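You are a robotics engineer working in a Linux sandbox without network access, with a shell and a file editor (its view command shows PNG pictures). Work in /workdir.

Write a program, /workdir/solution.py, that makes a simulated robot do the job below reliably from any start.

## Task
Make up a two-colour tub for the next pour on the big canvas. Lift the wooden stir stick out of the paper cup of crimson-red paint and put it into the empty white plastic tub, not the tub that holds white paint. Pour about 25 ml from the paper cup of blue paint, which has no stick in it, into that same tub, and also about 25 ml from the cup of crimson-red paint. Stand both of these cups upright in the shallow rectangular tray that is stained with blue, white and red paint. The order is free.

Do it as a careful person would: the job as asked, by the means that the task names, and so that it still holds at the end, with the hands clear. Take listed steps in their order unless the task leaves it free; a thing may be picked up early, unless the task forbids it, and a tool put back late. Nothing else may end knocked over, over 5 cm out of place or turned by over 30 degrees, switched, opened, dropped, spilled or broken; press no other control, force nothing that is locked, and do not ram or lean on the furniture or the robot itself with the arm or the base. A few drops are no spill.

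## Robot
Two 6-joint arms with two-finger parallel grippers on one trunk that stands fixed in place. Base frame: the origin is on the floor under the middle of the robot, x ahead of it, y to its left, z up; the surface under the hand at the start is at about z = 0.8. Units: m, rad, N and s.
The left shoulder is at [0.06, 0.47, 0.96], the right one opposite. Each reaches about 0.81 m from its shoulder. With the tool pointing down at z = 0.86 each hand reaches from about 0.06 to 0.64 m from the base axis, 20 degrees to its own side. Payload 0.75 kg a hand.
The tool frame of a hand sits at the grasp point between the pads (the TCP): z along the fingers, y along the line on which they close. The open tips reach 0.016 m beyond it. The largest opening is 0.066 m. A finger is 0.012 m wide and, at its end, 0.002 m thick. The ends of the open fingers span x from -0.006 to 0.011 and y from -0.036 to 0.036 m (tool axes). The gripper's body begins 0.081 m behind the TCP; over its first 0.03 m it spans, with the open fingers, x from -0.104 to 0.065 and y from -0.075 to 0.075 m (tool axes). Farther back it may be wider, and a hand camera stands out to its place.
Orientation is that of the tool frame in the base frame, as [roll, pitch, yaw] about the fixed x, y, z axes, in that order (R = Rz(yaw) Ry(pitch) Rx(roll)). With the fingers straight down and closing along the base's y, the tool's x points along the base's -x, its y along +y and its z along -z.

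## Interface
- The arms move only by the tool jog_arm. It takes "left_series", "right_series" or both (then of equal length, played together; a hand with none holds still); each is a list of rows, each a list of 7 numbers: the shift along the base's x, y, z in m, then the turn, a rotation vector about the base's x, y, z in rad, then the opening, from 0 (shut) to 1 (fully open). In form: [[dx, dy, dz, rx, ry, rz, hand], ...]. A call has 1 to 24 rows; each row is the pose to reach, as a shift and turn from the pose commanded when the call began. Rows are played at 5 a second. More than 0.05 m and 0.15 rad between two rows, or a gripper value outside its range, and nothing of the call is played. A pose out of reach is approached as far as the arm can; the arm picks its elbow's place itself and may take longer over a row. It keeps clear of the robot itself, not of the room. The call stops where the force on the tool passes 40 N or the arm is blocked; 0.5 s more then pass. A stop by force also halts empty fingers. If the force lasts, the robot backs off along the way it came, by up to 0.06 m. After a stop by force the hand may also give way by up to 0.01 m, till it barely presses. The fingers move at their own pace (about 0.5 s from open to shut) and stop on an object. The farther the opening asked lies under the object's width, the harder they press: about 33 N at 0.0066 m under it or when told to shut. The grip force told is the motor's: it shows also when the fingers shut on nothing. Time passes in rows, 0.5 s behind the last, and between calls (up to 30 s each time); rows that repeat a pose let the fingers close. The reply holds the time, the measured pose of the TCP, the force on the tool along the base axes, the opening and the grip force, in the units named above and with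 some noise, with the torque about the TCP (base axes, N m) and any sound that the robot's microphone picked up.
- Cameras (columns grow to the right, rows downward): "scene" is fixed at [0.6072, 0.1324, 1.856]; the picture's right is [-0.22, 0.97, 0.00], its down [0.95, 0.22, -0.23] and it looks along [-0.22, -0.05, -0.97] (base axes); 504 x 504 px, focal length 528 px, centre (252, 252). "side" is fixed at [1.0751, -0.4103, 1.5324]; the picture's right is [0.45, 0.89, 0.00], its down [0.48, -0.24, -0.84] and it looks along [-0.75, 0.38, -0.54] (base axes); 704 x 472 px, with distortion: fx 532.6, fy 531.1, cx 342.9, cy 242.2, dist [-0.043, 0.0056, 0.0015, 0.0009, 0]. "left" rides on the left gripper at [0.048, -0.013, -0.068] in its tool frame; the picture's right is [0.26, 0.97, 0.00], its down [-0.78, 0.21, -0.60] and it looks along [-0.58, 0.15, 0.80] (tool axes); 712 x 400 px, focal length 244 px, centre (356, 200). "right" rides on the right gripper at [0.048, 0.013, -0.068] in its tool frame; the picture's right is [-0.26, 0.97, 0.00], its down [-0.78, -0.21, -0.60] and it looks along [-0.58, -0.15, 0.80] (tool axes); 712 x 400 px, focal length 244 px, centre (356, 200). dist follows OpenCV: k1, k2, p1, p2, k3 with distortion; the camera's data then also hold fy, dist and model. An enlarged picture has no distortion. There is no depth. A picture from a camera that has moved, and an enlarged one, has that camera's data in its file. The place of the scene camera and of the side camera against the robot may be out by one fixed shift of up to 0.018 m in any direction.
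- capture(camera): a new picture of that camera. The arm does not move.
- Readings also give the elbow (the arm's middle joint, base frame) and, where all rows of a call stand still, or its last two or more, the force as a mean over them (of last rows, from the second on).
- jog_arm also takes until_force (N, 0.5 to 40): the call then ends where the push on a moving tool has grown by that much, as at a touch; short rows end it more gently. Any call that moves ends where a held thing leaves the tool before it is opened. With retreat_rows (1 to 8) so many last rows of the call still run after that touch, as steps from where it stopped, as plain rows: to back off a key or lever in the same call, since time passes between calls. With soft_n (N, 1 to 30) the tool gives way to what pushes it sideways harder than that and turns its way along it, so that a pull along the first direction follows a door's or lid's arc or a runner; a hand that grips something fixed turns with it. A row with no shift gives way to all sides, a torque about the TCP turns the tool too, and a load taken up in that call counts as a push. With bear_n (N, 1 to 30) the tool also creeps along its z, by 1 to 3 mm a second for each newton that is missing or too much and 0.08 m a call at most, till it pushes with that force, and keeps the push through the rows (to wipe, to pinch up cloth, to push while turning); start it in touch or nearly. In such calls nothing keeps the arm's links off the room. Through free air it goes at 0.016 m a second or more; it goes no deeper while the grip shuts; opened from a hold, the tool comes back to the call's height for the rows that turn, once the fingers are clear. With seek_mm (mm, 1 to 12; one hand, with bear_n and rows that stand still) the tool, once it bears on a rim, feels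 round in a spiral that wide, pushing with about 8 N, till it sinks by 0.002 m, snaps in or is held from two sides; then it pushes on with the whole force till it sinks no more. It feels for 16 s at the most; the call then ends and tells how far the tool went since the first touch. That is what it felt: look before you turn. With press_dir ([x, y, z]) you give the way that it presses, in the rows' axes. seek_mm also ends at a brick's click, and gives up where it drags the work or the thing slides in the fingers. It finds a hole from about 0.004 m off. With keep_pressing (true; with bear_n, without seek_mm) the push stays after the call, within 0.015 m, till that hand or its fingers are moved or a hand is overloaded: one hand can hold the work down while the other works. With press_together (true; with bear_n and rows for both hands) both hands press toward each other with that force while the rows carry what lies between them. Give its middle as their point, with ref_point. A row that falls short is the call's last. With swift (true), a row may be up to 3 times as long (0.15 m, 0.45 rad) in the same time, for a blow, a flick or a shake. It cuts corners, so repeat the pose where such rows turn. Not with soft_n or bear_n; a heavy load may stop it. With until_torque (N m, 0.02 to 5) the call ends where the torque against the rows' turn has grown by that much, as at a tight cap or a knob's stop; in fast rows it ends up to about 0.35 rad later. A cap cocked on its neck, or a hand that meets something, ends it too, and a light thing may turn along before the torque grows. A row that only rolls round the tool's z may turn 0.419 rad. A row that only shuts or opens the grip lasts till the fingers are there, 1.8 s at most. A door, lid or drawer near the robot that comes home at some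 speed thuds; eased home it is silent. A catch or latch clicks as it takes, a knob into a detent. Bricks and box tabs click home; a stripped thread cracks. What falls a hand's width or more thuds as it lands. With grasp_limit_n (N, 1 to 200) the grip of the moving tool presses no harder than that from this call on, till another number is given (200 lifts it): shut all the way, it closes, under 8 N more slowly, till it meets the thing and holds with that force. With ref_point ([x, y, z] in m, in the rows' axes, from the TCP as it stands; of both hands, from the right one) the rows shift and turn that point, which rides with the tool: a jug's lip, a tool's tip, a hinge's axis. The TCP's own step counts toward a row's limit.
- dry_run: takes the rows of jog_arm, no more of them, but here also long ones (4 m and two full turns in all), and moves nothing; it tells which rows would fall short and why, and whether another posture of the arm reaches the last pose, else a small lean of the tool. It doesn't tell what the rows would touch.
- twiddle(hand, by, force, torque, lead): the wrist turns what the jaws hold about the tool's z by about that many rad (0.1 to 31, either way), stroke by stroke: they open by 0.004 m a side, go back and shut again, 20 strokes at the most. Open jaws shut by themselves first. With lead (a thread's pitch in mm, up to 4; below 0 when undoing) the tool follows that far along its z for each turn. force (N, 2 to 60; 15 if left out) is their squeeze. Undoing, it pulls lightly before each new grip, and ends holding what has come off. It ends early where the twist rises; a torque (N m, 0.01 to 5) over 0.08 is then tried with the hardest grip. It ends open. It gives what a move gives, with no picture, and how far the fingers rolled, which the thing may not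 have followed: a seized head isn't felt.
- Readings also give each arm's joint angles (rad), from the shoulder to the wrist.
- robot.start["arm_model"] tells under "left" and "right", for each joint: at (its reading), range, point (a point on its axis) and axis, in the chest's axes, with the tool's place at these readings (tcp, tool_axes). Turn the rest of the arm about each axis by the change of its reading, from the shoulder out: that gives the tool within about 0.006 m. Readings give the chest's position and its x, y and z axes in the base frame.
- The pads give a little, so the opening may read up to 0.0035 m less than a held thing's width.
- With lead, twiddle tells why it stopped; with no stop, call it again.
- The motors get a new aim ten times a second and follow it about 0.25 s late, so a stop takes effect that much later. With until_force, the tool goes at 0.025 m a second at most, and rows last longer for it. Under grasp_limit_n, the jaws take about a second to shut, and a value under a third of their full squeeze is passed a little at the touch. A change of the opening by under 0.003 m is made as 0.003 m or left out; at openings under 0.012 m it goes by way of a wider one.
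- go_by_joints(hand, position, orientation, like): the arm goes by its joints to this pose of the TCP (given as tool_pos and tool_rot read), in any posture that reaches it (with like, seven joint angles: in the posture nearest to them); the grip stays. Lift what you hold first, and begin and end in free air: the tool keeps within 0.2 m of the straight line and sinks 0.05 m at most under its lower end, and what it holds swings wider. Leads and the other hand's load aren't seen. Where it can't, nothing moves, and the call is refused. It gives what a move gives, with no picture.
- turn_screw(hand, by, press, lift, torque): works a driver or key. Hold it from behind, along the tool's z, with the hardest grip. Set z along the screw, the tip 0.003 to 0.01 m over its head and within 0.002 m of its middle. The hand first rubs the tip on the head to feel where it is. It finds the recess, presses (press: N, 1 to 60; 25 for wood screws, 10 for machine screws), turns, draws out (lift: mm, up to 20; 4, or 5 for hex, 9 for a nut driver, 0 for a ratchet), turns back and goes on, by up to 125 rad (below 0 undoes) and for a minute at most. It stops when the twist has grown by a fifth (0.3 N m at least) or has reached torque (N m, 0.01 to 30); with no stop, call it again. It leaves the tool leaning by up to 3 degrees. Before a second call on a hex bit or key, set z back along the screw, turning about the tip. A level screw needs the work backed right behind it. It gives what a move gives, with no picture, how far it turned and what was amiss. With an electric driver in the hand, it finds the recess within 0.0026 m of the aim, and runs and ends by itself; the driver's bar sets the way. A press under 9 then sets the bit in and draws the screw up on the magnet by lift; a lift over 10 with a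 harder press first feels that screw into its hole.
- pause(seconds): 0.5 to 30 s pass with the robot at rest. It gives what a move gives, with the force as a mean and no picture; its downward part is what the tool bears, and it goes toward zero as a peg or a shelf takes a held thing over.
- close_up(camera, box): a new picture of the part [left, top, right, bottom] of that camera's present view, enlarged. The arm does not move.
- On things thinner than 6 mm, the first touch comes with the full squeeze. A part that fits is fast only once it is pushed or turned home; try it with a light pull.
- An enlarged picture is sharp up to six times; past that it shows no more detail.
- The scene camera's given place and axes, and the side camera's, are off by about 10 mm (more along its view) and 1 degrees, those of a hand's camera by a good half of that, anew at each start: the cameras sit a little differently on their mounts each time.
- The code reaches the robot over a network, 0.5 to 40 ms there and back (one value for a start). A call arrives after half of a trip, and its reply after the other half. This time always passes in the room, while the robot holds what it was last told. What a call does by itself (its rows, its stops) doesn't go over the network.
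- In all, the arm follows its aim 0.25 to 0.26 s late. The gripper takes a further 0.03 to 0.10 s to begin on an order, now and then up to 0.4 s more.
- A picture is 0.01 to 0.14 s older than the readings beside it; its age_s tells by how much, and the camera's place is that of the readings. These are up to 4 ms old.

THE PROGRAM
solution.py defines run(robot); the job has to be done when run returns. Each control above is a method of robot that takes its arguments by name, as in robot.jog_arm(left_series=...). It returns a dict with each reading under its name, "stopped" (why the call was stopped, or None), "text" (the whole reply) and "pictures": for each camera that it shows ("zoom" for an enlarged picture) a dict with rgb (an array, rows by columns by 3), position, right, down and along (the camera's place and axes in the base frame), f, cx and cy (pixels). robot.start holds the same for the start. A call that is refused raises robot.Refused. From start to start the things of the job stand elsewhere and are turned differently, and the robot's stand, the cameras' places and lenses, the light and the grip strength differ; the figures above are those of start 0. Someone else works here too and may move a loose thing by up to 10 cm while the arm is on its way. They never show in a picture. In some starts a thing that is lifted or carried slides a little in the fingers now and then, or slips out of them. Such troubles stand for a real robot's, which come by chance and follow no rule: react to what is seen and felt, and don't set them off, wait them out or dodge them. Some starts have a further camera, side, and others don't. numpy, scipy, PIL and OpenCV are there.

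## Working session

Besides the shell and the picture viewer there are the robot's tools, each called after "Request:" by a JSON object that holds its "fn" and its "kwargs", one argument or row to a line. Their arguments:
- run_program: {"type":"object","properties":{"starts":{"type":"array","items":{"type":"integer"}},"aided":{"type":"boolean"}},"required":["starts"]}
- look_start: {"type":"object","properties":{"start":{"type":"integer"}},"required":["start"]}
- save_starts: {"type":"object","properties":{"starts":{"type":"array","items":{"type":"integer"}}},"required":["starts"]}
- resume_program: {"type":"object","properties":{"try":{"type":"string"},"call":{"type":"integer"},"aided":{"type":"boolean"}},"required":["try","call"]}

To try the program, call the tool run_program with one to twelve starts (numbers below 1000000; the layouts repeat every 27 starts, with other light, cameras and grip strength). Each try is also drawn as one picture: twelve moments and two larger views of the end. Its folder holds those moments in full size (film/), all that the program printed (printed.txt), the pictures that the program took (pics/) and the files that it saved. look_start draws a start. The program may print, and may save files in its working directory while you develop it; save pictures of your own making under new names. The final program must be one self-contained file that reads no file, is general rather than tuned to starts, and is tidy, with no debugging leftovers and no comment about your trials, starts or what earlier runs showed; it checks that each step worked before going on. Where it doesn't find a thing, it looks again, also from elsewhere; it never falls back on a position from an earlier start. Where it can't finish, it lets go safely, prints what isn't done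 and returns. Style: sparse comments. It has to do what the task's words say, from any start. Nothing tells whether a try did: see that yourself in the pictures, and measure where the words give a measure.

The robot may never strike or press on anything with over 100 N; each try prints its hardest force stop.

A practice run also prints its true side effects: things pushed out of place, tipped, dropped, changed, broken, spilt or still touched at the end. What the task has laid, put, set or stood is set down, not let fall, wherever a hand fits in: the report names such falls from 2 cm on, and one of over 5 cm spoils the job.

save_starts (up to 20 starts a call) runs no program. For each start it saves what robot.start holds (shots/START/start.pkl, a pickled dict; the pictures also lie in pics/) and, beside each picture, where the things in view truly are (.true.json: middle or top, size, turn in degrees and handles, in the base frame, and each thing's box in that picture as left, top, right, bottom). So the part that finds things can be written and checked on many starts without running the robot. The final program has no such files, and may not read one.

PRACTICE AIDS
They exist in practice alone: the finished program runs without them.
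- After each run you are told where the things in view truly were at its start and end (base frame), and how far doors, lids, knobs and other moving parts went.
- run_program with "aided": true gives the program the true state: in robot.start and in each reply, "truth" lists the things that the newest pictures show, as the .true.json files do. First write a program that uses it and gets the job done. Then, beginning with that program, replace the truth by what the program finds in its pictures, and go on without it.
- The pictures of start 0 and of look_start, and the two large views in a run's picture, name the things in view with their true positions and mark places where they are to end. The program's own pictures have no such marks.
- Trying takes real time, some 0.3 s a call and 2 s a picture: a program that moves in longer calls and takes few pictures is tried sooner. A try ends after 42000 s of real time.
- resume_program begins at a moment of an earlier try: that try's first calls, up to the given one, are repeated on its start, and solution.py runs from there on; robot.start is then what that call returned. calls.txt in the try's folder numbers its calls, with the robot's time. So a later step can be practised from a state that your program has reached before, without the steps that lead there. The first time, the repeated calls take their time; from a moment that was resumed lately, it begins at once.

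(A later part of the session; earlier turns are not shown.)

Request:
{"fn": "run_program", "kwargs": {
  "starts": [296,295,270,273,274,276,279,282,283,288,290,293]
}}

```text
start 296: the program ran to its end; ended at 474 s after 210 calls; force stops 0; side effects: none; picture: runs/035_start296/film.png
truly, at the start (base frame, m): magenta stir stick middle [0.675, 0.238, 0.867], turned 148.0 degrees; used mixing tub middle [0.357, 0.042, 0.854], turned -86.0 degrees; blue paint cup middle [0.539, -0.113, 0.839], turned -7.0 degrees; drip tray middle [0.516, 0.109, 0.811], turned 82.0 degrees; magenta paint cup middle [0.693, 0.227, 0.839], turned 90.0 degrees; blue stir stick middle [0.39, -0.15, 0.801], turned 90.0 degrees
truly, at the end (base frame, m): magenta stir stick middle [0.349, 0.048, 0.861], turned 127.0 degrees; used mixing tub middle [0.357, 0.042, 0.854], turned -86.0 degrees; blue paint cup middle [0.517, 0.07, 0.843], turned 7.0 degrees; drip tray middle [0.516, 0.109, 0.811], turned 82.0 degrees; magenta paint cup middle [0.526, 0.16, 0.843], turned 69.0 degrees; white stir stick middle [0.427, -0.441, 0.861], turned 109.0 degrees; white paint tub middle [0.43, -0.45, 0.854], turned 90.0 degrees; white paint bottle cap middle [0.368, -0.87, 0.951], turned 130.0 degrees
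truly, parts that move: airbrush trigger slides from 0 (shut) to 3 (open) mm: -0 at the start, -0 to -0 on the way, -0 at the end
blue cup: 26.7 ml poured
the crimson cup does not sit well in the fingers
crimson cup: 27.9 ml poured
Done.

start 295: the program ran to its end; ended at 650 s after 243 calls; force stops 0; side effects: none; picture: runs/035_start295/film.png
truly, at the start (base frame, m): magenta stir stick middle [0.675, 0.238, 0.867], turned 148.0 degrees; used mixing tub middle [0.369, 0.076, 0.854], turned 4.0 degrees; blue paint cup middle [0.465, -0.067, 0.839], turned -4.0 degrees; drip tray middle [0.52, 0.15, 0.811], turned 90.0 degrees; magenta paint cup middle [0.693, 0.227, 0.839], turned 90.0 degrees; white stir stick middle [0.427, -0.441, 0.861], turned 109.0 degrees; white paint tub middle [0.43, -0.45, 0.854], turned 90.0 degrees; airbrush middle [0.522, 0.342, 0.808], turned 179.0 degrees
truly, at the end (base frame, m): magenta stir stick middle [0.367, 0.086, 0.862], turned 128.0 degrees; used mixing tub middle [0.369, 0.076, 0.854], turned 4.0 degrees; blue paint cup middle [0.528, 0.113, 0.843], turned -1.0 degrees; drip tray middle [0.522, 0.149, 0.811], turned 90.0 degrees; magenta paint cup middle [0.529, 0.207, 0.843], turned 76.0 degrees; white stir stick middle [0.427, -0.441, 0.861], turned 109.0 degrees; white paint tub middle [0.43, -0.45, 0.854], turned 90.0 degrees; white paint bottle cap middle [0.368, -0.87, 0.951], turned 130.0 degrees
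truly, parts that move: airbrush trigger slides from 0 (shut) to 3 (open) mm: -0 at the start, -0 to -0 on the way, -0 at the end
blue cup: 27.0 ml poured
crimson cup: 31.8 ml poured
Done.

start 270: the program ran to its end; ended at 410 s after 158 calls; force stops 0; side effects: none; picture: runs/035_start270/film.png
truly, at the start (base frame, m): magenta stir stick middle [0.675, 0.238, 0.867], turned 148.0 degrees; used mixing tub middle [0.38, 0.211, 0.854], turned -11.0 degrees; blue paint cup middle [0.462, -0.049, 0.839], turned -48.0 degrees; drip tray middle [0.52, 0.15, 0.811], turned 90.0 degrees; magenta paint cup middle [0.693, 0.227, 0.839], turned 90.0 degrees; white stir stick middle [0.427, -0.441, 0.861], turned 109.0 degrees; white paint tub middle [0.43, -0.45, 0.854], turned 90.0 degrees; airbrush trigger middle [0.512, 0.315, 0.811], slid to -0.0 (shut 0.0, open 0.003); airbrush middle [0.522, 0.342, 0.808], turned 179.0 degrees
truly, at the end (base frame, m): magenta stir stick middle [0.372, 0.215, 0.861], turned 148.0 degrees; used mixing tub middle [0.38, 0.211, 0.854], turned -11.0 degrees; blue paint cup middle [0.524, 0.109, 0.843], turned -88.0 degrees; drip tray middle [0.52, 0.15, 0.811], turned 90.0 degrees; magenta paint cup middle [0.526, 0.198, 0.843], turned 8.0 degrees; white stir stick middle [0.427, -0.441, 0.861], turned 109.0 degrees; white paint tub middle [0.43, -0.45, 0.854], turned 90.0 degrees; white paint bottle cap middle [0.368, -0.87, 0.951], turned 130.0 degrees; white paint bottle middle [0.368, -0.87, 0.878], turned 130.0 degrees
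truly, parts that move: airbrush trigger slides from 0 (shut) to 3 (open) mm: -0 at the start, -0 to -0 on the way, -0 at the end
blue cup: 23.0 ml poured
crimson cup: 21.4 ml poured
Done.

start 273: the program ran to its end; ended at 738 s after 280 calls; force stops 0; side effects: none; picture: runs/035_start273/film.png
truly, at the start (base frame, m): magenta stir stick middle [0.675, 0.238, 0.867], turned 148.0 degrees; used mixing tub middle [0.341, 0.05, 0.854], turned -179.0 degrees; blue paint cup middle [0.516, -0.021, 0.839], turned 10.0 degrees; drip tray middle [0.52, 0.15, 0.811], turned 90.0 degrees; magenta paint cup middle [0.693, 0.227, 0.839], turned 90.0 degrees; white stir stick middle [0.427, -0.441, 0.861], turned 109.0 degrees; white paint tub middle [0.43, -0.45, 0.854], turned 90.0 degrees; airbrush middle [0.522, 0.342, 0.808], turned 179.0 degrees
truly, at the end (base frame, m): magenta stir stick middle [0.336, 0.058, 0.861], turned 121.0 degrees; used mixing tub middle [0.341, 0.05, 0.854], turned -179.0 degrees; blue paint cup middle [0.519, 0.105, 0.843], turned 12.0 degrees; drip tray middle [0.52, 0.15, 0.811], turned 90.0 degrees; magenta paint cup middle [0.523, 0.192, 0.843], turned 109.0 degrees; white stir stick middle [0.427, -0.441, 0.861], turned 109.0 degrees; white paint tub middle [0.43, -0.45, 0.854], turned 90.0 degrees; white paint bottle cap middle [0.368, -0.87, 0.951], turned 130.0 degrees; white paint bottle middle [0.368, -0.87, 0.878], turned 130.0 degrees
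truly, parts that move: airbrush trigger slides from 0 (shut) to 3 (open) mm: -0 at the start, -0 to -0 on the way, -0 at the end
blue cup: 26.5 ml poured
the left arm was stopped: stopped in row 5 (left hand): the held thing left the tool; the commanded pose is now the measured one
crimson cup: 51.5 ml poured
Done.

start 274: the program ran to its end; ended at 536 s after 212 calls; force stops 0; side effects: none; picture: runs/035_start274/film.png
truly, at the start (base frame, m): magenta stir stick middle [0.675, 0.238, 0.867], turned 148.0 degrees; used mixing tub middle [0.357, 0.206, 0.854], turned -105.0 degrees; blue paint cup middle [0.516, -0.118, 0.839], turned 43.0 degrees; drip tray middle [0.52, 0.15, 0.811], turned 90.0 degrees; magenta paint cup middle [0.693, 0.227, 0.839], turned 90.0 degrees; white stir stick middle [0.427, -0.441, 0.861], turned 109.0 degrees; white paint tub middle [0.43, -0.45, 0.854], turned 90.0 degrees; airbrush middle [0.522, 0.342, 0.808], turned 179.0 degrees; upturned paper cup middle [0.654, 0.122, 0.839], turned -50.0 degrees
truly, at the end (base frame, m): magenta stir stick middle [0.352, 0.214, 0.861], turned 139.0 degrees; used mixing tub middle [0.357, 0.206, 0.854], turned -105.0 degrees; blue paint cup middle [0.528, 0.115, 0.843], turned 62.0 degrees; drip tray middle [0.522, 0.148, 0.811], turned 90.0 degrees; magenta paint cup middle [0.525, 0.205, 0.843], turned 43.0 degrees; white stir stick middle [0.427, -0.441, 0.861], turned 109.0 degrees; white paint tub middle [0.43, -0.45, 0.854], turned 90.0 degrees; white paint bottle cap middle [0.368, -0.87, 0.951], turned 130.0 degrees
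truly, parts that move: airbrush trigger slides from 0 (shut) to 3 (open) mm: -0 at the start, -0 to -0 on the way, -0 at the end
blue cup: 29.3 ml poured
crimson cup: 24.9 ml poured
Done.

start 276: the program ran to its end; ended at 439 s after 188 calls; force stops 0; side effects: none; picture: runs/035_start276/film.png
truly, at the start (base frame, m): magenta stir stick middle [0.675, 0.238, 0.867], turned 148.0 degrees; used mixing tub middle [0.345, 0.098, 0.854], turned -56.0 degrees; blue paint cup middle [0.547, -0.147, 0.839], turned 115.0 degrees; drip tray middle [0.52, 0.15, 0.811], turned 90.0 degrees; magenta paint cup middle [0.693, 0.227, 0.839], turned 90.0 degrees; white stir stick middle [0.427, -0.441, 0.861], turned 109.0 degrees; white paint tub middle [0.43, -0.45, 0.854], turned 90.0 degrees
truly, at the end (base frame, m): magenta stir stick middle [0.337, 0.103, 0.861], turned 130.0 degrees; used mixing tub middle [0.345, 0.098, 0.854], turned -56.0 degrees; blue paint cup middle [0.524, 0.116, 0.843], turned 124.0 degrees; drip tray middle [0.522, 0.148, 0.811], turned 90.0 degrees; magenta paint cup middle [0.526, 0.206, 0.843], turned 59.0 degrees; white stir stick middle [0.427, -0.441, 0.861], turned 109.0 degrees; white paint tub middle [0.43, -0.45, 0.854], turned 90.0 degrees; white paint bottle cap middle [0.368, -0.87, 0.951], turned 130.0 degrees
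truly, parts that move: airbrush trigger slides from 0 (shut) to 3 (open) mm: -0 at the start, -0 to -0 on the way, -0 at the end
blue cup: 26.0 ml poured
crimson cup: 21.1 ml poured
Done.

start 279: the program ran to its end; ended at 409 s after 171 calls; force stops 0; side effects: none; picture: runs/035_start279/film.png
truly, at the start (base frame, m): magenta stir stick middle [0.675, 0.238, 0.867], turned 148.0 degrees; used mixing tub middle [0.364, 0.182, 0.854], turned 127.0 degrees; blue paint cup middle [0.476, -0.048, 0.839], turned -138.0 degrees; drip tray middle [0.524, 0.119, 0.811], turned 87.0 degrees; magenta paint cup middle [0.693, 0.227, 0.839], turned 90.0 degrees; blue stir stick middle [0.39, -0.15, 0.801], turned 90.0 degrees; airbrush trigger middle [0.512, 0.315, 0.811], slid to -0.0 (shut 0.0, open 0.003); airbrush middle [0.522, 0.342, 0.808], turned 179.0 degrees
truly, at the end (base frame, m): magenta stir stick middle [0.355, 0.186, 0.861], turned 140.0 degrees; used mixing tub middle [0.364, 0.182, 0.854], turned 127.0 degrees; blue paint cup middle [0.532, 0.077, 0.843], turned -140.0 degrees; drip tray middle [0.526, 0.116, 0.811], turned 87.0 degrees; magenta paint cup middle [0.526, 0.164, 0.843], turned 27.0 degrees; white stir stick middle [0.427, -0.441, 0.861], turned 109.0 degrees; white paint tub middle [0.43, -0.45, 0.854], turned 90.0 degrees; white paint bottle cap middle [0.368, -0.87, 0.951], turned 130.0 degrees; white paint bottle middle [0.368, -0.87, 0.878], turned 130.0 degrees
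truly, parts that move: airbrush trigger slides from 0 (shut) to 3 (open) mm: -0 at the start, -0 to -0 on the way, -0 at the end
blue cup: 22.9 ml poured
crimson cup: 29.3 ml poured
Done.

start 282: the program ran to its end; ended at 370 s after 145 calls; force stops 0; side effects: none; picture: runs/035_start282/film.png
truly, at the start (base frame, m): magenta stir stick middle [0.675, 0.238, 0.867], turned 148.0 degrees; used mixing tub middle [0.344, 0.21, 0.854], turned -84.0 degrees; blue paint cup middle [0.38, 0.034, 0.839], turned 21.0 degrees; drip tray middle [0.52, 0.15, 0.811], turned 90.0 degrees; magenta paint cup middle [0.693, 0.227, 0.839], turned 90.0 degrees; white stir stick middle [0.427, -0.441, 0.861], turned 109.0 degrees; white paint tub middle [0.43, -0.45, 0.854], turned 90.0 degrees; airbrush trigger middle [0.512, 0.315, 0.811], slid to -0.0 (shut 0.0, open 0.003); airbrush middle [0.522, 0.342, 0.808], turned 179.0 degrees; upturned paper cup middle [0.654, 0.122, 0.839], turned -50.0 degrees
truly, at the end (base frame, m): magenta stir stick middle [0.339, 0.218, 0.861], turned 136.0 degrees; used mixing tub middle [0.344, 0.21, 0.854], turned -84.0 degrees; blue paint cup middle [0.526, 0.109, 0.843], turned 123.0 degrees; drip tray middle [0.52, 0.15, 0.811], turned 90.0 degrees; magenta paint cup middle [0.523, 0.201, 0.843], turned 31.0 degrees; white stir stick middle [0.427, -0.441, 0.861], turned 109.0 degrees; white paint tub middle [0.43, -0.45, 0.854], turned 90.0 degrees; white paint bottle cap middle [0.368, -0.87, 0.951], turned 130.0 degrees; white paint bottle middle [0.368, -0.87, 0.878], turned 130.0 degrees
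truly, parts that move: airbrush trigger slides from 0 (shut) to 3 (open) mm: -0 at the start, -0 to -0 on the way, -0 at the end
blue cup: 25.6 ml poured
crimson cup: 27.7 ml poured
Done.

start 283: the program ran to its end; ended at 453 s after 172 calls; force stops 0; side effects: none; picture: runs/035_start283/film.png
truly, at the start (base frame, m): magenta stir stick middle [0.675, 0.238, 0.867], turned 148.0 degrees; used mixing tub middle [0.357, 0.134, 0.854], turned -134.0 degrees; blue paint cup middle [0.522, -0.017, 0.839], turned 45.0 degrees; drip tray middle [0.52, 0.15, 0.811], turned 90.0 degrees; magenta paint cup middle [0.693, 0.227, 0.839], turned 90.0 degrees; blue stir stick middle [0.39, -0.15, 0.801], turned 90.0 degrees; airbrush middle [0.522, 0.342, 0.808], turned 179.0 degrees
truly, at the end (base frame, m): magenta stir stick middle [0.354, 0.143, 0.862], turned 128.0 degrees; used mixing tub middle [0.357, 0.134, 0.854], turned -134.0 degrees; blue paint cup middle [0.523, 0.106, 0.843], turned 5.0 degrees; drip tray middle [0.52, 0.15, 0.811], turned 90.0 degrees; magenta paint cup middle [0.526, 0.193, 0.843], turned 52.0 degrees; white paint bottle cap middle [0.368, -0.87, 0.951], turned 130.0 degrees; white paint bottle middle [0.368, -0.87, 0.878], turned 130.0 degrees
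truly, parts that move: airbrush trigger slides from 0 (shut) to 3 (open) mm: -0 at the start, -0 to -0 on the way, -0 at the end
blue cup: 23.1 ml poured
crimson cup: 26.8 ml poured
Done.

start 288: the program ran to its end; ended at 596 s after 230 calls; force stops 0; side effects: none; picture: runs/035_start288/film.png
truly, at the start (base frame, m): magenta stir stick middle [0.675, 0.238, 0.867], turned 148.0 degrees; used mixing tub middle [0.337, 0.147, 0.854], turned 101.0 degrees; blue paint cup middle [0.514, -0.099, 0.839], turned -102.0 degrees; drip tray middle [0.52, 0.15, 0.811], turned 90.0 degrees; magenta paint cup middle [0.693, 0.227, 0.839], turned 90.0 degrees; blue stir stick middle [0.39, -0.15, 0.801], turned 90.0 degrees; airbrush trigger middle [0.512, 0.315, 0.811], slid to -0.0 (shut 0.0, open 0.003); airbrush middle [0.522, 0.342, 0.808], turned 179.0 degrees
truly, at the end (base frame, m): magenta stir stick middle [0.329, 0.152, 0.862], turned 128.0 degrees; used mixing tub middle [0.337, 0.147, 0.854], turned 101.0 degrees; blue paint cup middle [0.522, 0.109, 0.843], turned -53.0 degrees; drip tray middle [0.523, 0.147, 0.811], turned 90.0 degrees; magenta paint cup middle [0.523, 0.194, 0.843], turned 61.0 degrees; white stir stick middle [0.427, -0.441, 0.861], turned 109.0 degrees; white paint tub middle [0.43, -0.45, 0.854], turned 90.0 degrees; white paint bottle cap middle [0.368, -0.87, 0.951], turned 130.0 degrees
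truly, parts that move: airbrush trigger slides from 0 (shut) to 3 (open) mm: -0 at the start, -0 to -0 on the way, -0 at the end
blue cup: 32.7 ml poured
crimson cup: 23.1 ml poured
Done.

start 290: the program ran to its end; ended at 492 s after 206 calls; force stops 0; side effects: none; picture: runs/035_start290/film.png
truly, at the start (base frame, m): magenta stir stick middle [0.675, 0.288, 0.867], turned 148.0 degrees; used mixing tub middle [0.341, 0.32, 0.854], turned -177.0 degrees; blue paint cup middle [0.548, -0.039, 0.839], turned 7.0 degrees; drip tray middle [0.504, 0.185, 0.811], turned -98.0 degrees; magenta paint cup middle [0.693, 0.277, 0.839], turned 90.0 degrees; white stir stick middle [0.427, -0.391, 0.861], turned 109.0 degrees; white paint tub middle [0.43, -0.4, 0.854], turned 90.0 degrees; white paint bottle cap middle [0.368, -0.82, 0.951], turned 130.0 degrees; airbrush trigger middle [0.512, 0.365, 0.811], slid to -0.0 (shut 0.0, open 0.003); airbrush middle [0.522, 0.392, 0.808], turned 179.0 degrees
truly, at the end (base frame, m): magenta stir stick middle [0.334, 0.326, 0.861], turned 149.0 degrees; used mixing tub middle [0.341, 0.32, 0.854], turned -177.0 degrees; blue paint cup middle [0.492, 0.142, 0.843], turned 29.0 degrees; drip tray middle [0.504, 0.185, 0.811], turned -98.0 degrees; magenta paint cup middle [0.511, 0.234, 0.843], turned 6.0 degrees; white paint bottle cap middle [0.368, -0.82, 0.951], turned 130.0 degrees; white paint bottle middle [0.368, -0.82, 0.878], turned 130.0 degrees; turquoise paint bottle cap middle [0.38, -0.902, 0.951], turned 116.0 degrees; airbrush middle [0.522, 0.392, 0.808], turned 179.0 degrees
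truly, parts that move: airbrush trigger slides from 0 (shut) to 3 (open) mm: -0 at the start, -0 to -0 on the way, -0 at the end
blue cup: 26.6 ml poured
crimson cup: 22.6 ml poured
Done.

start 293: the program ran to its end; ended at 485 s after 201 calls; force stops 0; side effects: none; picture: runs/035_start293/film.png
truly, at the start (base frame, m): magenta stir stick middle [0.675, 0.239, 0.867], turned 148.0 degrees; used mixing tub middle [0.337, 0.137, 0.854], turned -79.0 degrees; blue paint cup middle [0.477, -0.112, 0.839], turned -100.0 degrees; drip tray middle [0.511, 0.174, 0.811], turned -94.0 degrees; magenta paint cup middle [0.693, 0.227, 0.839], turned 90.0 degrees; blue stir stick middle [0.39, -0.15, 0.801], turned 90.0 degrees; airbrush trigger middle [0.512, 0.315, 0.811], slid to -0.0 (shut 0.0, open 0.003); airbrush middle [0.522, 0.342, 0.808], turned 179.0 degrees
truly, at the end (base frame, m): magenta stir stick middle [0.329, 0.141, 0.862], turned 131.0 degrees; used mixing tub middle [0.337, 0.137, 0.854], turned -79.0 degrees; blue paint cup middle [0.514, 0.13, 0.843], turned -119.0 degrees; drip tray middle [0.511, 0.174, 0.811], turned -95.0 degrees; magenta paint cup middle [0.518, 0.219, 0.843], turned 67.0 degrees; white paint tub middle [0.43, -0.45, 0.854], turned 90.0 degrees; white paint bottle cap middle [0.368, -0.87, 0.951], turned 130.0 degrees
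truly, parts that move: airbrush trigger slides from 0 (shut) to 3 (open) mm: -0 at the start, -0 to -0 on the way, -0 at the end
blue cup: 37.9 ml poured
crimson cup: 21.5 ml poured
Done.
```

```bash
cd /workdir
ls runs/035_start273/pics | wc -l; ls runs/035_start273/pics | tail -8; cat runs/035_start273/pics/$(ls runs/035_start273/pics | grep json | tail -6 | head -1); echo; for s in 273 293 288 295; do echo == $s; awk '{printf "%s:%.0f%s ", $1,$2,substr($4,1,2)}' runs/035_start$s/calls.txt | grep -oE "[0-9]+:[0-9]+(pa|cl)" | tr '\n' ' '; echo; done
```

```text
174
310_left.json
310_left.png
312_zoom.json
312_zoom.png
324_scene.json
324_scene.png
325_zoom.json
325_zoom.png
{"position": [0.2785, 0.0176, 1.0796], "right": [-0.9538, -0.2887, -0.0828], "down": [-0.2993, 0.8895, 0.3453], "along": [-0.026, 0.3541, -0.9348], "f": 330.2, "cx": 482.7, "cy": 271.2, "age_s": 0.097}
== 273
14:45cl 27:76pa 46:111cl 54:126cl 56:129cl 58:134cl 61:140cl 66:149pa 67:149cl 70:159pa 71:159cl 73:166pa 74:166cl 77:184pa 78:184cl 80:189pa 82:200pa 83:200cl 86:208pa 87:208cl 93:226cl 94:227cl 104:250cl 115:267cl 117:270cl 123:286cl 133:305cl 135:308cl 138:315cl 139:317cl 148:338cl 162:358cl 164:361cl 168:371cl 171:378pa 172:378cl 175:387pa 176:387cl 178:393pa 179:394cl 182:412pa 183:412cl 185:418pa 187:428pa 188:428cl 192:436pa 193:436cl 197:462pa 198:462cl 199:477pa 200:477cl 202:482pa 204:493pa 205:493cl 210:502pa 211:502cl 215:528pa 216:528cl 217:543pa 218:543cl 220:548pa 222:559pa 223:559cl 226:566pa 227:566cl 232:593pa 233:593cl 234:608pa 235:608cl 236:622pa 237:622cl 239:628pa 241:639pa 242:639cl 246:647pa 247:647cl 252:675pa 253:675cl 255:680pa 257:692pa 258:692cl 260:698pa 261:698cl 267:714cl 280:738cl 
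== 293
14:44cl 25:73pa 42:107cl 67:153cl 69:156cl 71:158cl 82:182cl 92:198cl 94:201cl 98:210cl 100:216pa 101:216cl 104:225pa 105:225cl 107:232pa 108:232cl 111:251pa 112:251cl 114:256pa 116:267pa 117:267cl 119:273pa 120:273cl 125:300pa 126:300cl 128:306pa 130:317pa 131:317cl 135:325pa 136:325cl 141:339cl 150:360cl 157:374cl 159:377cl 163:386cl 166:393pa 167:393cl 170:402pa 171:402cl 173:408pa 174:408cl 177:427pa 178:427cl 180:432pa 182:443pa 183:443cl 185:449pa 186:449cl 192:465cl 201:485cl 
== 288
14:45cl 23:72pa 39:105cl 61:146cl 63:149cl 65:153cl 75:176cl 88:195cl 90:198cl 94:208cl 97:215pa 98:215cl 101:225pa 102:225cl 104:232pa 105:232cl 108:251pa 109:251cl 111:256pa 113:267pa 114:267cl 116:274pa 117:274cl 122:301pa 123:301cl 125:307pa 127:318pa 128:318cl 130:325pa 131:325cl 136:353pa 137:353cl 139:358pa 141:370pa 142:370cl 144:377pa 145:377cl 151:393cl 160:414cl 167:428cl 169:430cl 173:440cl 179:450pa 180:450cl 183:460pa 184:460cl 186:466pa 187:466cl 191:486pa 192:486cl 194:491pa 196:502pa 197:502cl 200:509pa 201:509cl 205:536pa 206:536cl 208:541pa 210:552pa 211:552cl 214:559pa 215:559cl 221:576cl 230:596cl 
== 295
14:42cl 24:70pa 40:100cl 59:140cl 61:143cl 63:148cl 72:169cl 83:188cl 85:190cl 90:202cl 91:203cl 96:212pa 97:212cl 100:221pa 101:222cl 103:228pa 104:228cl 107:246pa 108:246cl 110:252pa 112:262pa 113:262cl 115:269pa 116:269cl 122:284cl 133:305cl 144:322cl 146:325cl 150:335cl 155:344pa 156:344cl 159:354pa 160:354cl 162:360pa 163:360cl 167:380pa 168:380cl 169:394pa 170:394cl 171:409pa 172:409cl 174:414pa 176:425pa 177:425cl 181:434pa 182:434cl 186:460pa 187:460cl 188:475pa 189:475cl 190:489pa 191:490cl 193:495pa 195:506pa 196:506cl 199:513pa 200:513cl 205:540pa 206:540cl 208:546pa 210:557pa 211:557cl 213:563pa 214:563cl 219:591pa 220:591cl 222:596pa 224:608pa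 225:608cl 227:614pa 228:614cl 234:630cl 243:650cl 
```

View /workdir/runs/035_start273/film.png

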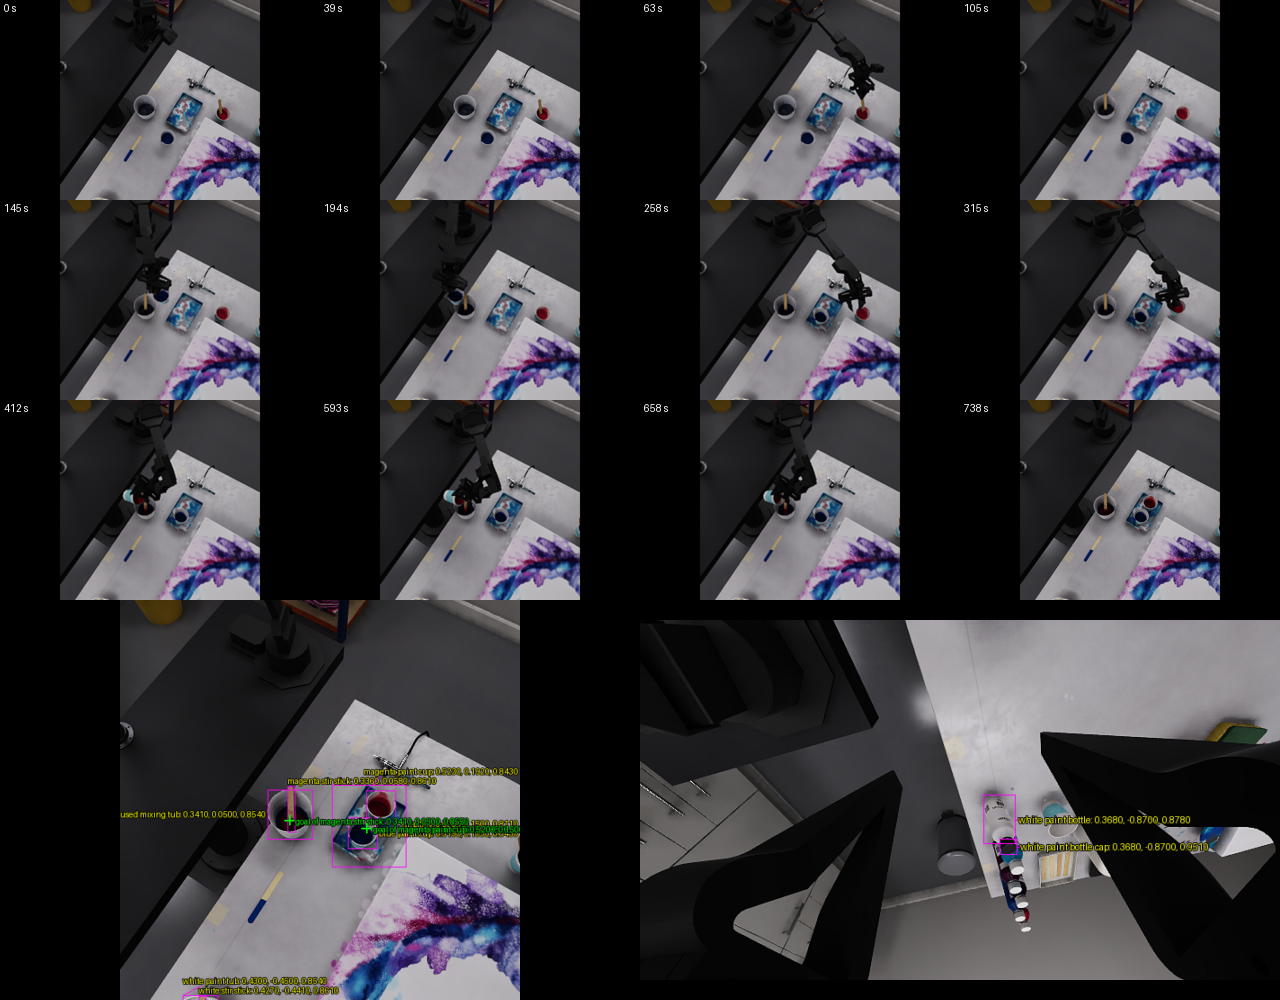

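```bash
cd /workdir; ls; ls runs | tail -30; wc -l dev/p*.py solution.py; cat dev/p7_job.py
```

```text
__pycache__
dev
lay.py
m1.png
m2.png
mont.py
pics
runs
shots
solution.py
start0
028_start160
029_start160
030_start160
031_start160
032_start160
033_start160
034_start218
034_start221
034_start223
034_start227
034_start230
034_start232
034_start235
034_start236
034_start238
034_start240
034_start241
034_start242
035_start270
035_start273
035_start274
035_start276
035_start279
035_start282
035_start283
035_start288
035_start290
035_start293
035_start295
035_start296
   129 dev/p1_base.py
   247 dev/p2_arm.py
   311 dev/p3_plan.py
   173 dev/p4_view.py
   353 dev/p5_find.py
   163 dev/p6_room.py
   454 dev/p7_job.py
    14 dev/pv.py
  1792 solution.py
  3636 total

# ---------------------------------------------------------------- the job

CUP_GRIP, STICK_GRIP = 35, 25
POUR_PITCHES = (72, 69, 66, 63, 76)
RELAY_PITCHES = (70, 66, 62, 56, 50, 45, 40)
ENOUGH = DOSE - 4


class Job:
    def __init__(self, robot):
        self.arms = [Arm(robot, "left"), Arm(robot, "right")]
        self.arm = None
        self.room = Room(robot)
        self.failures = (Trouble, robot.Refused, ValueError, cv2.error)
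        self.in_tub_before = {}
        self.poured = dict.fromkeys(CUPS, 0.0)
        self.pours = dict.fromkeys(CUPS, 0)
        self.regrips = dict.fromkeys(CUPS, 0)

    def dosed(self, cup):
        return self.poured[cup] > ENOUGH or self.pours[cup] >= 6

    def undone(self):
        placed = [cup for cup in CUPS if {cup, TRAY} <= set(self.room.at) and self.room.in_tray(cup)]
        return (["putting the stick into the tub"] * (self.room.stick_in is not TUB)
                + [f"pouring from the {cup.name}" for cup in CUPS if self.poured[cup] <= ENOUGH]
                + [f"standing the {cup.name} in the tray" for cup in CUPS if cup not in placed])

    def advance(self):
        """Look round and do the next thing; False when nothing is left."""
        for arm in self.arms:
            if arm.load:
                raise Trouble(f"the {arm.load.name} is still in the {arm.hand} hand")
            arm.park()
            if arm.mount is None:
                arm.find_camera()
        self.room.survey(self.arms)
        if self.arm is None:
            middle = np.mean([self.room.at[thing].p for thing in (RED, TUB, TRAY)], axis=0)
            arm = min(self.arms, key=lambda arm: norm(arm.shoulder - middle))
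            self.room.calibrate(arm)
            self.arm = arm
            for other in self.arms:
                other.shift = arm.shift
            return True
        DBG.tag = "stick"  #D
        stick = self.room.find_stick()
        cups = [cup for cup in CUPS if not (self.dosed(cup) and self.room.in_tray(cup))]
        if self.room.stick_in is not TUB:
            self.move_stick(self.arm, stick)
        elif cups:
            self.serve(cups[0])
        else:
            return False
        return True

    # ------------------------------------------------------------ handling

    def sight(self, view, thing):
        """Where the hand camera sees a thing that should not have moved."""
        pose = self.room.seek(view, thing, self.room.at[thing].p, 0.03)
        if not pose:
            raise Trouble(f"the {thing.name} is not where it was")
        return pose.p

    def close_in(self, arm, grasp, grasp_in):
        """Near a grasp along the fingers, correcting it from each picture on the way."""
        arm.opening = PINCH_OPENING
        DBG.tag = "high"  #D
        arm.go(raised(arm, grasp.back(0.08), HOVER))
        grasp = grasp_in(arm.view())
        DBG.tag = "near"  #D
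        for _ in range(3):
            arm.reach(grasp.back(0.045), 0.01)
            last, grasp = grasp, grasp_in(arm.view())
            if norm(grasp.p - last.p) < 0.005:
                break
        arm.reach(grasp, 0.008)
        arm.origin = grasp

    def carry(self, arm, goal, *but):
        arm.follow(arm.postures(route(arm, goal, self.room.solids(arm.load, *but) + [CLUTTER])))
        if arm.load in CUPS and abs(arm.width - arm.seen_width) > 0.0004:
            self.check_cup(arm)

    def spot(self, arm, thing, R):
        """Bring the load to where the hand camera sees a thing beside it; seek the thing anew if it is gone."""
        DBG.tag = "spot " + thing.name  #D
        room = self.room
        for higher in np.array([0, 0.02, 0, 0.04]) + 0.045 * (arm.load is STICK):
            _, pose = plan_look(arm, R, room.rim(thing), room.solids(thing, arm.load), higher=higher)
            if pose:
                self.carry(arm, pose)
                view = arm.view()
                if room.seek(view, thing, room.at[thing].p, 0.03):
                    for cup in CUPS:
                        if cup is not arm.load and shown(view, room.rim(cup), room.solids(cup, arm.load)) > 0.8:
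                            room.seek(view, cup, room.at[cup].p, 0.02)
                    return room.at[thing].p
            self.step_aside(arm)
        raise Trouble(f"the hand camera cannot see the {thing.name}")

    def step_aside(self, arm):
        pose = raised(arm, arm.pose, max(arm.pose.p[2], HOVER))
        turn = rz(-bearing(arm, pose.p) - arm.side * 0.1)
        self.carry(arm, Pose(arm.shoulder + turn @ (pose.p - arm.shoulder), turn @ pose.R))
        self.room.survey(self.arms)

    def release(self, arm):
        """Open a little and leave the way that disturbs the load least."""
        away = -arm.pose.R[:, 2] if arm.load is STICK else UP
        opening = 0.3 if arm.load is STICK else 0.4
        arm.load = None
        arm.grip(opening)
        arm.glide(arm.pose.shifted(away * 0.04), 0.008)

    def rise(self, arm):
        if arm.pose.p[2] < HOVER - 0.01:
            arm.glide(raised(arm, arm.pose, HOVER))

    def recover(self, arm):
        for attempt in range(4):
            try:
                if attempt == 2 and arm.load in CUPS:
                    self.set_aside(arm, arm.load)
                return self.let_go(arm)
            except self.failures as trouble:
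                print(trouble)

    def set_aside(self, arm, cup):
        """Stand a cup that cannot go back on the nearest bare spot."""
        places = sorted(self.room.vacant(cup), key=lambda place: norm(place - arm.pose.p))
        self.stand(arm, cup, [(1, place) for place in places])

    def let_go(self, arm):
        """Put back what the hand still holds, and get clear."""
        if arm.load in CUPS:
            up = (arm.pose @ arm.hold.inv()).R[:, 2]
            if up[2] < 0.95:
                arm.glide(raised(arm, Pose(arm.pose.p, align(up, UP) @ arm.pose.R), max(arm.pose.p[2], HOVER)))
        if arm.load:
            if norm(arm.pose.p - arm.origin.p) > 0.05:
                self.carry(arm, plan_return(arm).shifted(UP * (0.1 if arm.load is STICK else 0.03)), RED)
            arm.put(plan_return(arm))
            self.release(arm)
        elif arm.opening < 0.3:
            arm.grip(0.4)
        self.rise(arm)

    # ------------------------------------------------------------ the stick

    def move_stick(self, arm, stick):
        room = self.room
        if not stick:
            raise Trouble("cannot find the stir stick")
        score, hold = plan_stick_grasp(arm, stick, room.solids(RED))
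        DBG.log("stick grasp", score, hold.R[0])  #D
        if score < -0.8:
            raise Trouble("the stick cannot be reached")

        def grasp_in(view):
            seen = find_leaning(view, RED, self.sight(view, RED))
            if not seen or seen.R[:, 0] @ stick.R[:, 0] < 0.95:
                raise Trouble("the stick is not where it was")
            return Pose(seen.p, stick.R) @ hold

        self.close_in(arm, stick @ hold, grasp_in)
        arm.grip(0, STICK_GRIP, 5)
        arm.load, arm.hold = STICK, hold
        DBG.held = "magenta stir stick"  #D
        arm.glide(arm.origin.shifted(UP * 0.05), 0.008)
        self.check_stick(arm)
        arm.wait(12)
        arm.glide(raised(arm, arm.origin, HOVER + 0.03), 0.01)
        room.stick_in = None
        self.spot(arm, TUB, plan_stick_drop(arm, room.at[TUB].p, room.solids(TUB))[1].R)
        DBG.tag = "stick over"  #D
        for _ in range(3):
            _, drop = plan_stick_drop(arm, room.at[TUB].p, room.solids(TUB))
            self.carry(arm, drop.shifted(UP * 0.135))
            self.check_stick(arm)
            tub = room.seek(arm.view(), TUB, room.at[TUB].p, 0.02)
            if tub:
                break
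            self.step_aside(arm)
        else:
            raise Trouble("the hand camera cannot see the tub")
        drop = plan_stick_drop(arm, tub.p, room.solids(TUB))[1]
        arm.reach(drop.shifted(UP * 0.125))
        arm.reach(drop.shifted(UP * 0.02), 0.008, 0.003)
        arm.put(drop)
        self.release(arm)
        self.rise(arm)
        DBG.tag = "stick left"  #D
        view = arm.view()
        if find_leaning(view, TUB, self.sight(view, TUB)):
            room.stick_in = TUB

    def check_stick(self, arm):
        view = arm.view()
        view.pose = arm.mount
        if not stick_in_hand(view, arm.hold):
            raise Trouble("the stick is not in the hand")

    # ------------------------------------------------------------ the cups

    def serve(self, cup):
        """Pour from a cup and stand it in the tray, or first bring it within easy reach."""
        room, arm = self.room, self.arm
        if self.dosed(cup):
            arm = self.take_for(cup, room.slots(arm, cup))
        else:
            score, (hold, azimuth) = plan_pinch(arm, room.at[cup].p, room.solids(cup), POUR_PITCHES)
            DBG.log("serve", cup.name, score)  #D
            if score < 0.3:
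                return self.relay(cup)
            self.pick(arm, cup, hold, azimuth)
            self.pour(arm, cup)
        stance = plan_stance(arm, room.slots(arm, cup), room.solids(cup))
        self.spot(arm, TRAY, rz(heading(stance.R[:, 0])) @ arm.hold.R)
        self.stand(arm, cup, room.slots(arm, cup))

    def relay(self, cup):
        """Set a cup down where the pouring arm can take it with steep fingers, or at least steeper than here."""
        room, pouring = self.room, self.arm
        rim, solids = room.at[cup].p, room.solids(cup)
        pitches = [pitch for pitch in (72, 56, 45) if plan_pinch(pouring, rim, solids, [pitch])[0] < 0.3]
        places = []
        for place in [*room.vacant(cup), *(slot for worth, slot in room.slots(pouring, cup) if worth > 0.415)]:
            if norm(place - pouring.shoulder) < 0.74 and 0.02 < norm(place - rim) < 0.35:
                for pitch in pitches:
                    ease = plan_pinch(pouring, place, solids, [pitch])[0]
                    if ease > 0.3:
                        places.append((min(ease, 0.6) - 0.035 * (72 - pitch) - 0.5 * norm(place - rim), place))
                        break
        places.sort(key=lambda option: -option[0])
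        self.stand(self.take_for(cup, places), cup, places)

    def take_for(self, cup, places):
        """Pick up a cup with the arm and the hold that best get it to one of the places; gives that arm."""
        rim, solids = self.room.at[cup].p, self.room.solids(cup)
        options = []
        for arm in self.arms:
            for pitch in RELAY_PITCHES:
                ease, (hold, azimuth) = plan_pinch(arm, rim, solids, [pitch])
                worth, place = plan_place(arm, hold, places if ease > 0.1 else (), solids)
                if place:
                    options.append((min(ease, worth, 0.4) + 0.01 * pitch, (arm, hold, azimuth)))
        if not options:
            raise Trouble(f"the {cup.name} is out of reach")
        arm, hold, azimuth = best(options)[1]
        DBG.log("relay", arm.hand, best(options)[0], np.degrees(math.asin(-hold.R[2, 2])))  #D
        if not arm.offsets.any():
            self.room.calibrate(arm)
            return self.take_for(cup, places)
        self.pick(arm, cup, hold, azimuth)
        return arm

    def pick(self, arm, cup, hold, azimuth):
        def grasp_at(rim):
            return Pose(rim, rz(azimuth)) @ hold

        self.close_in(arm, grasp_at(self.room.at[cup].p), lambda view: grasp_at(self.sight(view, cup)))
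        arm.grip(0, CUP_GRIP, 6)
        arm.load = cup
        arm.hold = arm.first_hold = arm.meant_hold = hold
        DBG.held = "magenta paint cup" if cup is RED else "blue paint cup"  #D
        DBG.tag = "shut"  #D
        self.check_cup(arm, 0.22)
        self.trust_hold(arm, 0.005)
        arm.origin, arm.first_hold = arm.pose, arm.hold
        arm.glide(arm.origin.shifted(UP * 0.035), 0.008)
        DBG.tag = "lifted"  #D
        self.check_cup(arm)
        self.trust_hold(arm, 0.006)

    def check_cup(self, arm, roll=0.002):
        """See how the cup sits in the fingers now; gives the close-up, in the cup's frame."""
        cup = arm.load
        if not 0.001 < arm.width < 0.014:
            arm.load = cup if arm.width > 0.001 else None
            raise Trouble(f"the fingers are not on the wall of the {cup.name}")
        view, arm.seen_width = arm.cup_view(), arm.width
        hold, sure = find_held(view, cup, arm.hold, roll)
        DBG.hold(arm, hold, sure)  #D
        if sure < 0.45:
            raise Trouble(f"cannot see how the {cup.name} sits in the hand")
        arm.hold, view.pose = hold, hold @ arm.mount
        return view

    def trust_hold(self, arm, slack):
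        """A cup that has slid or twisted in the fingers is set down and gripped anew."""
        slack *= 1 + self.regrips[arm.load] ** 2 / 6
        slid = pinch_depth(arm.first_hold) - pinch_depth(arm.hold)
        twisted = norm(rotvec(arm.hold.R @ arm.first_hold.R.T))
        DBG.log("trust", pinch_depth(arm.hold) * 1000, slid * 1000, math.degrees(twisted))  #D
        if not -1.6 * slack < slid < slack or twisted > 50 * slack:
            self.regrips[arm.load] += 1
            raise Trouble(f"the {arm.load.name} does not sit well in the fingers")

    def stand(self, arm, cup, places):
        DBG.tag = "stand"  #D
        stance = plan_stance(arm, places, self.room.solids(cup))
        self.carry(arm, stance.shifted(UP * 0.04) @ arm.hold)
        self.check_cup(arm)
        goal = stance @ arm.hold
        arm.reach(goal.shifted(UP * 0.025), 0.008, 0.003)
        arm.put(goal)
        DBG.placed(arm)  #D
        self.release(arm)
        self.rise(arm)

    # ------------------------------------------------------------ pouring

    def pour(self, arm, cup):
        for _ in range(6):
            score, azimuth = plan_pour(arm, self.room.at[TUB].p, self.room.solids(cup))
            DBG.log("pour", score)  #D
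            if score < 0:
                raise Trouble("the tub is out of reach")
            tub = self.spot(arm, TUB, rz(azimuth) @ arm.hold.R)
            DBG.tag = "pour " + cup.name  #D
            self.carry(arm, pour_pose(arm, tub, azimuth, 0))
            self.check_cup(arm)
            pourer = Pourer(self, arm, tub, azimuth)
            if self.dose(cup, pourer):
                print(f"{cup.name}: {self.poured[cup]:.1f} ml poured")
                return
            pourer.tilt_to(0)
            self.step_aside(arm)
        raise Trouble("the tub does not stay under the cup")

    def dose(self, cup, pourer):
        """Pour and top up till the paint in the tub has risen by the dose; False if the tub is gone."""
        while True:
            self.trust_hold(pourer.arm, 0.007)
            in_tub = pourer.gauge()
            if in_tub is None:
                return False
            self.poured[cup] = in_tub - self.in_tub_before.setdefault(cup, in_tub)
            DBG.log("poured", cup.name, self.poured[cup])  #D
            if self.dosed(cup):
                return True
            if not pourer.drain(self.poured[cup]):
                return False
            self.pours[cup] += 1
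            self.check_cup(pourer.arm)


class Pourer:
    """Tilts the held cup about its lip, over the tub."""

    def __init__(self, job, arm, tub, azimuth):
        self.job, self.arm, self.tub, self.azimuth = job, arm, tub, azimuth
        self.gauging = Pose(tub, rz(azimuth)) @ plan_gauge(arm)
        self.tilt = 0.0
        self.total = self.steepest = None

    def pose(self, tilt):
        return pour_pose(self.arm, self.tub, self.azimuth, tilt)

    def up(self):
        return self.arm.hold.R @ self.arm.pose.R.T @ UP

    def tilt_to(self, tilt, step=0.05):
        tilts = self.tilt + (tilt - self.tilt) * eased(abs(tilt - self.tilt) / step)
        self.arm.follow(self.arm.postures([self.pose(between) for between in tilts]))
        self.tilt = tilt

    def gauge(self):
        """Millilitres in the tub, always seen from the same pose; None if the tub is gone."""
        arm = self.arm
        arm.reach(self.gauging, 0.01)
        arm.wait(1)
        DBG.tag, tag = "gauge", DBG.tag  #D
        view = arm.view(arm.pose.inv().apply(self.tub + circle(24) * 0.055 - UP * TUB.height))
        DBG.tag = tag  #D
        depth = find_pool(view, self.tub)
        arm.glide(self.pose(0), 0.01)
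        return depth and pool_volume(depth)

    def measure(self):
        """Millilitres in the cup, from the paint's edge as it climbs the wall to just short of the lip."""
        tilt = 0.38
        for _ in range(3):
            self.tilt_to(tilt)
            self.arm.wait(2)
            view = self.job.check_cup(self.arm)
            up, level, sure = find_paint(view, self.arm.load, self.up())
            millilitres = volume(up, level)
            DBG.log("paint", np.degrees([tilt, math.acos(up[2]), heading(up), brim_tilt(millilitres)]), millilitres, sure)  #D
            if sure < 0.05:
                raise Trouble(f"cannot see the paint in the {self.arm.load.name}")
            if tilt > brim_tilt(millilitres) - 0.26:
                break
            tilt = brim_tilt(millilitres) - 0.13
        return millilitres

    def drain(self, poured):
        """Tilt till the cup can keep only what it held less the dose, then right it; False if the tub is gone.

        Thick paint clings past the brim by an uneven amount, so a shortfall is made up in small steps.
        """
        if self.total is None:
            self.total = self.measure() + poured
            if not tub_is_at(self.arm.view(), self.tub):
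                return False
            steepest = brim_tilt(self.total - DOSE) + 0.025
        else:
            self.tilt_to(self.steepest - 0.15)
            left = self.total - poured
            steepest = self.steepest + brim_tilt(left - min(DOSE - poured, 10)) - brim_tilt(left)
        self.steepest = min(steepest, 1.36)
        self.tilt_to(self.steepest, 0.035)
        for _ in range(3):
            short = self.steepest - math.acos(self.up()[2])
            if short > 0.005:
                self.tilt_to(self.tilt + short)
        DBG.drain(self, self.steepest)  #D
        for _ in range(3):
            self.arm.wait(14)
            if not self.running():
                break
        self.tilt_to(self.steepest - 0.35, 0.08)
        self.arm.wait(3)
        self.tilt_to(0)
        self.arm.wait(6)
        return True

    def running(self):
        """Whether paint still covers the lip."""
        ring = circle(72)
        ring = ring[ring @ unit(self.up() * [1, 1, 0]) < -0.96]
        lip = ring * (CUP_RIM + np.linspace(-0.003, 0.001, 12))[:, None, None]
        view = self.arm.cup_view()
        cover = view.at(view.colour(self.arm.load.content), self.arm.hold.inv().apply(lip)).min(0).mean()
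        DBG.log("lip", float(cover))  #D
        return cover > 0.5


def run(robot):
    job, troubles = Job(robot), 0
    for _ in range(40):
        try:
            if troubles >= 14 or not job.advance():
                break
        except job.failures as trouble:
            print(trouble)
            DBG.log("TROUBLE", trouble)  #D
            troubles += 1
            for arm in job.arms:
                job.recover(arm)
    print("Not done: " + "; ".join(job.undone()) if job.undone() else "Done.")
```

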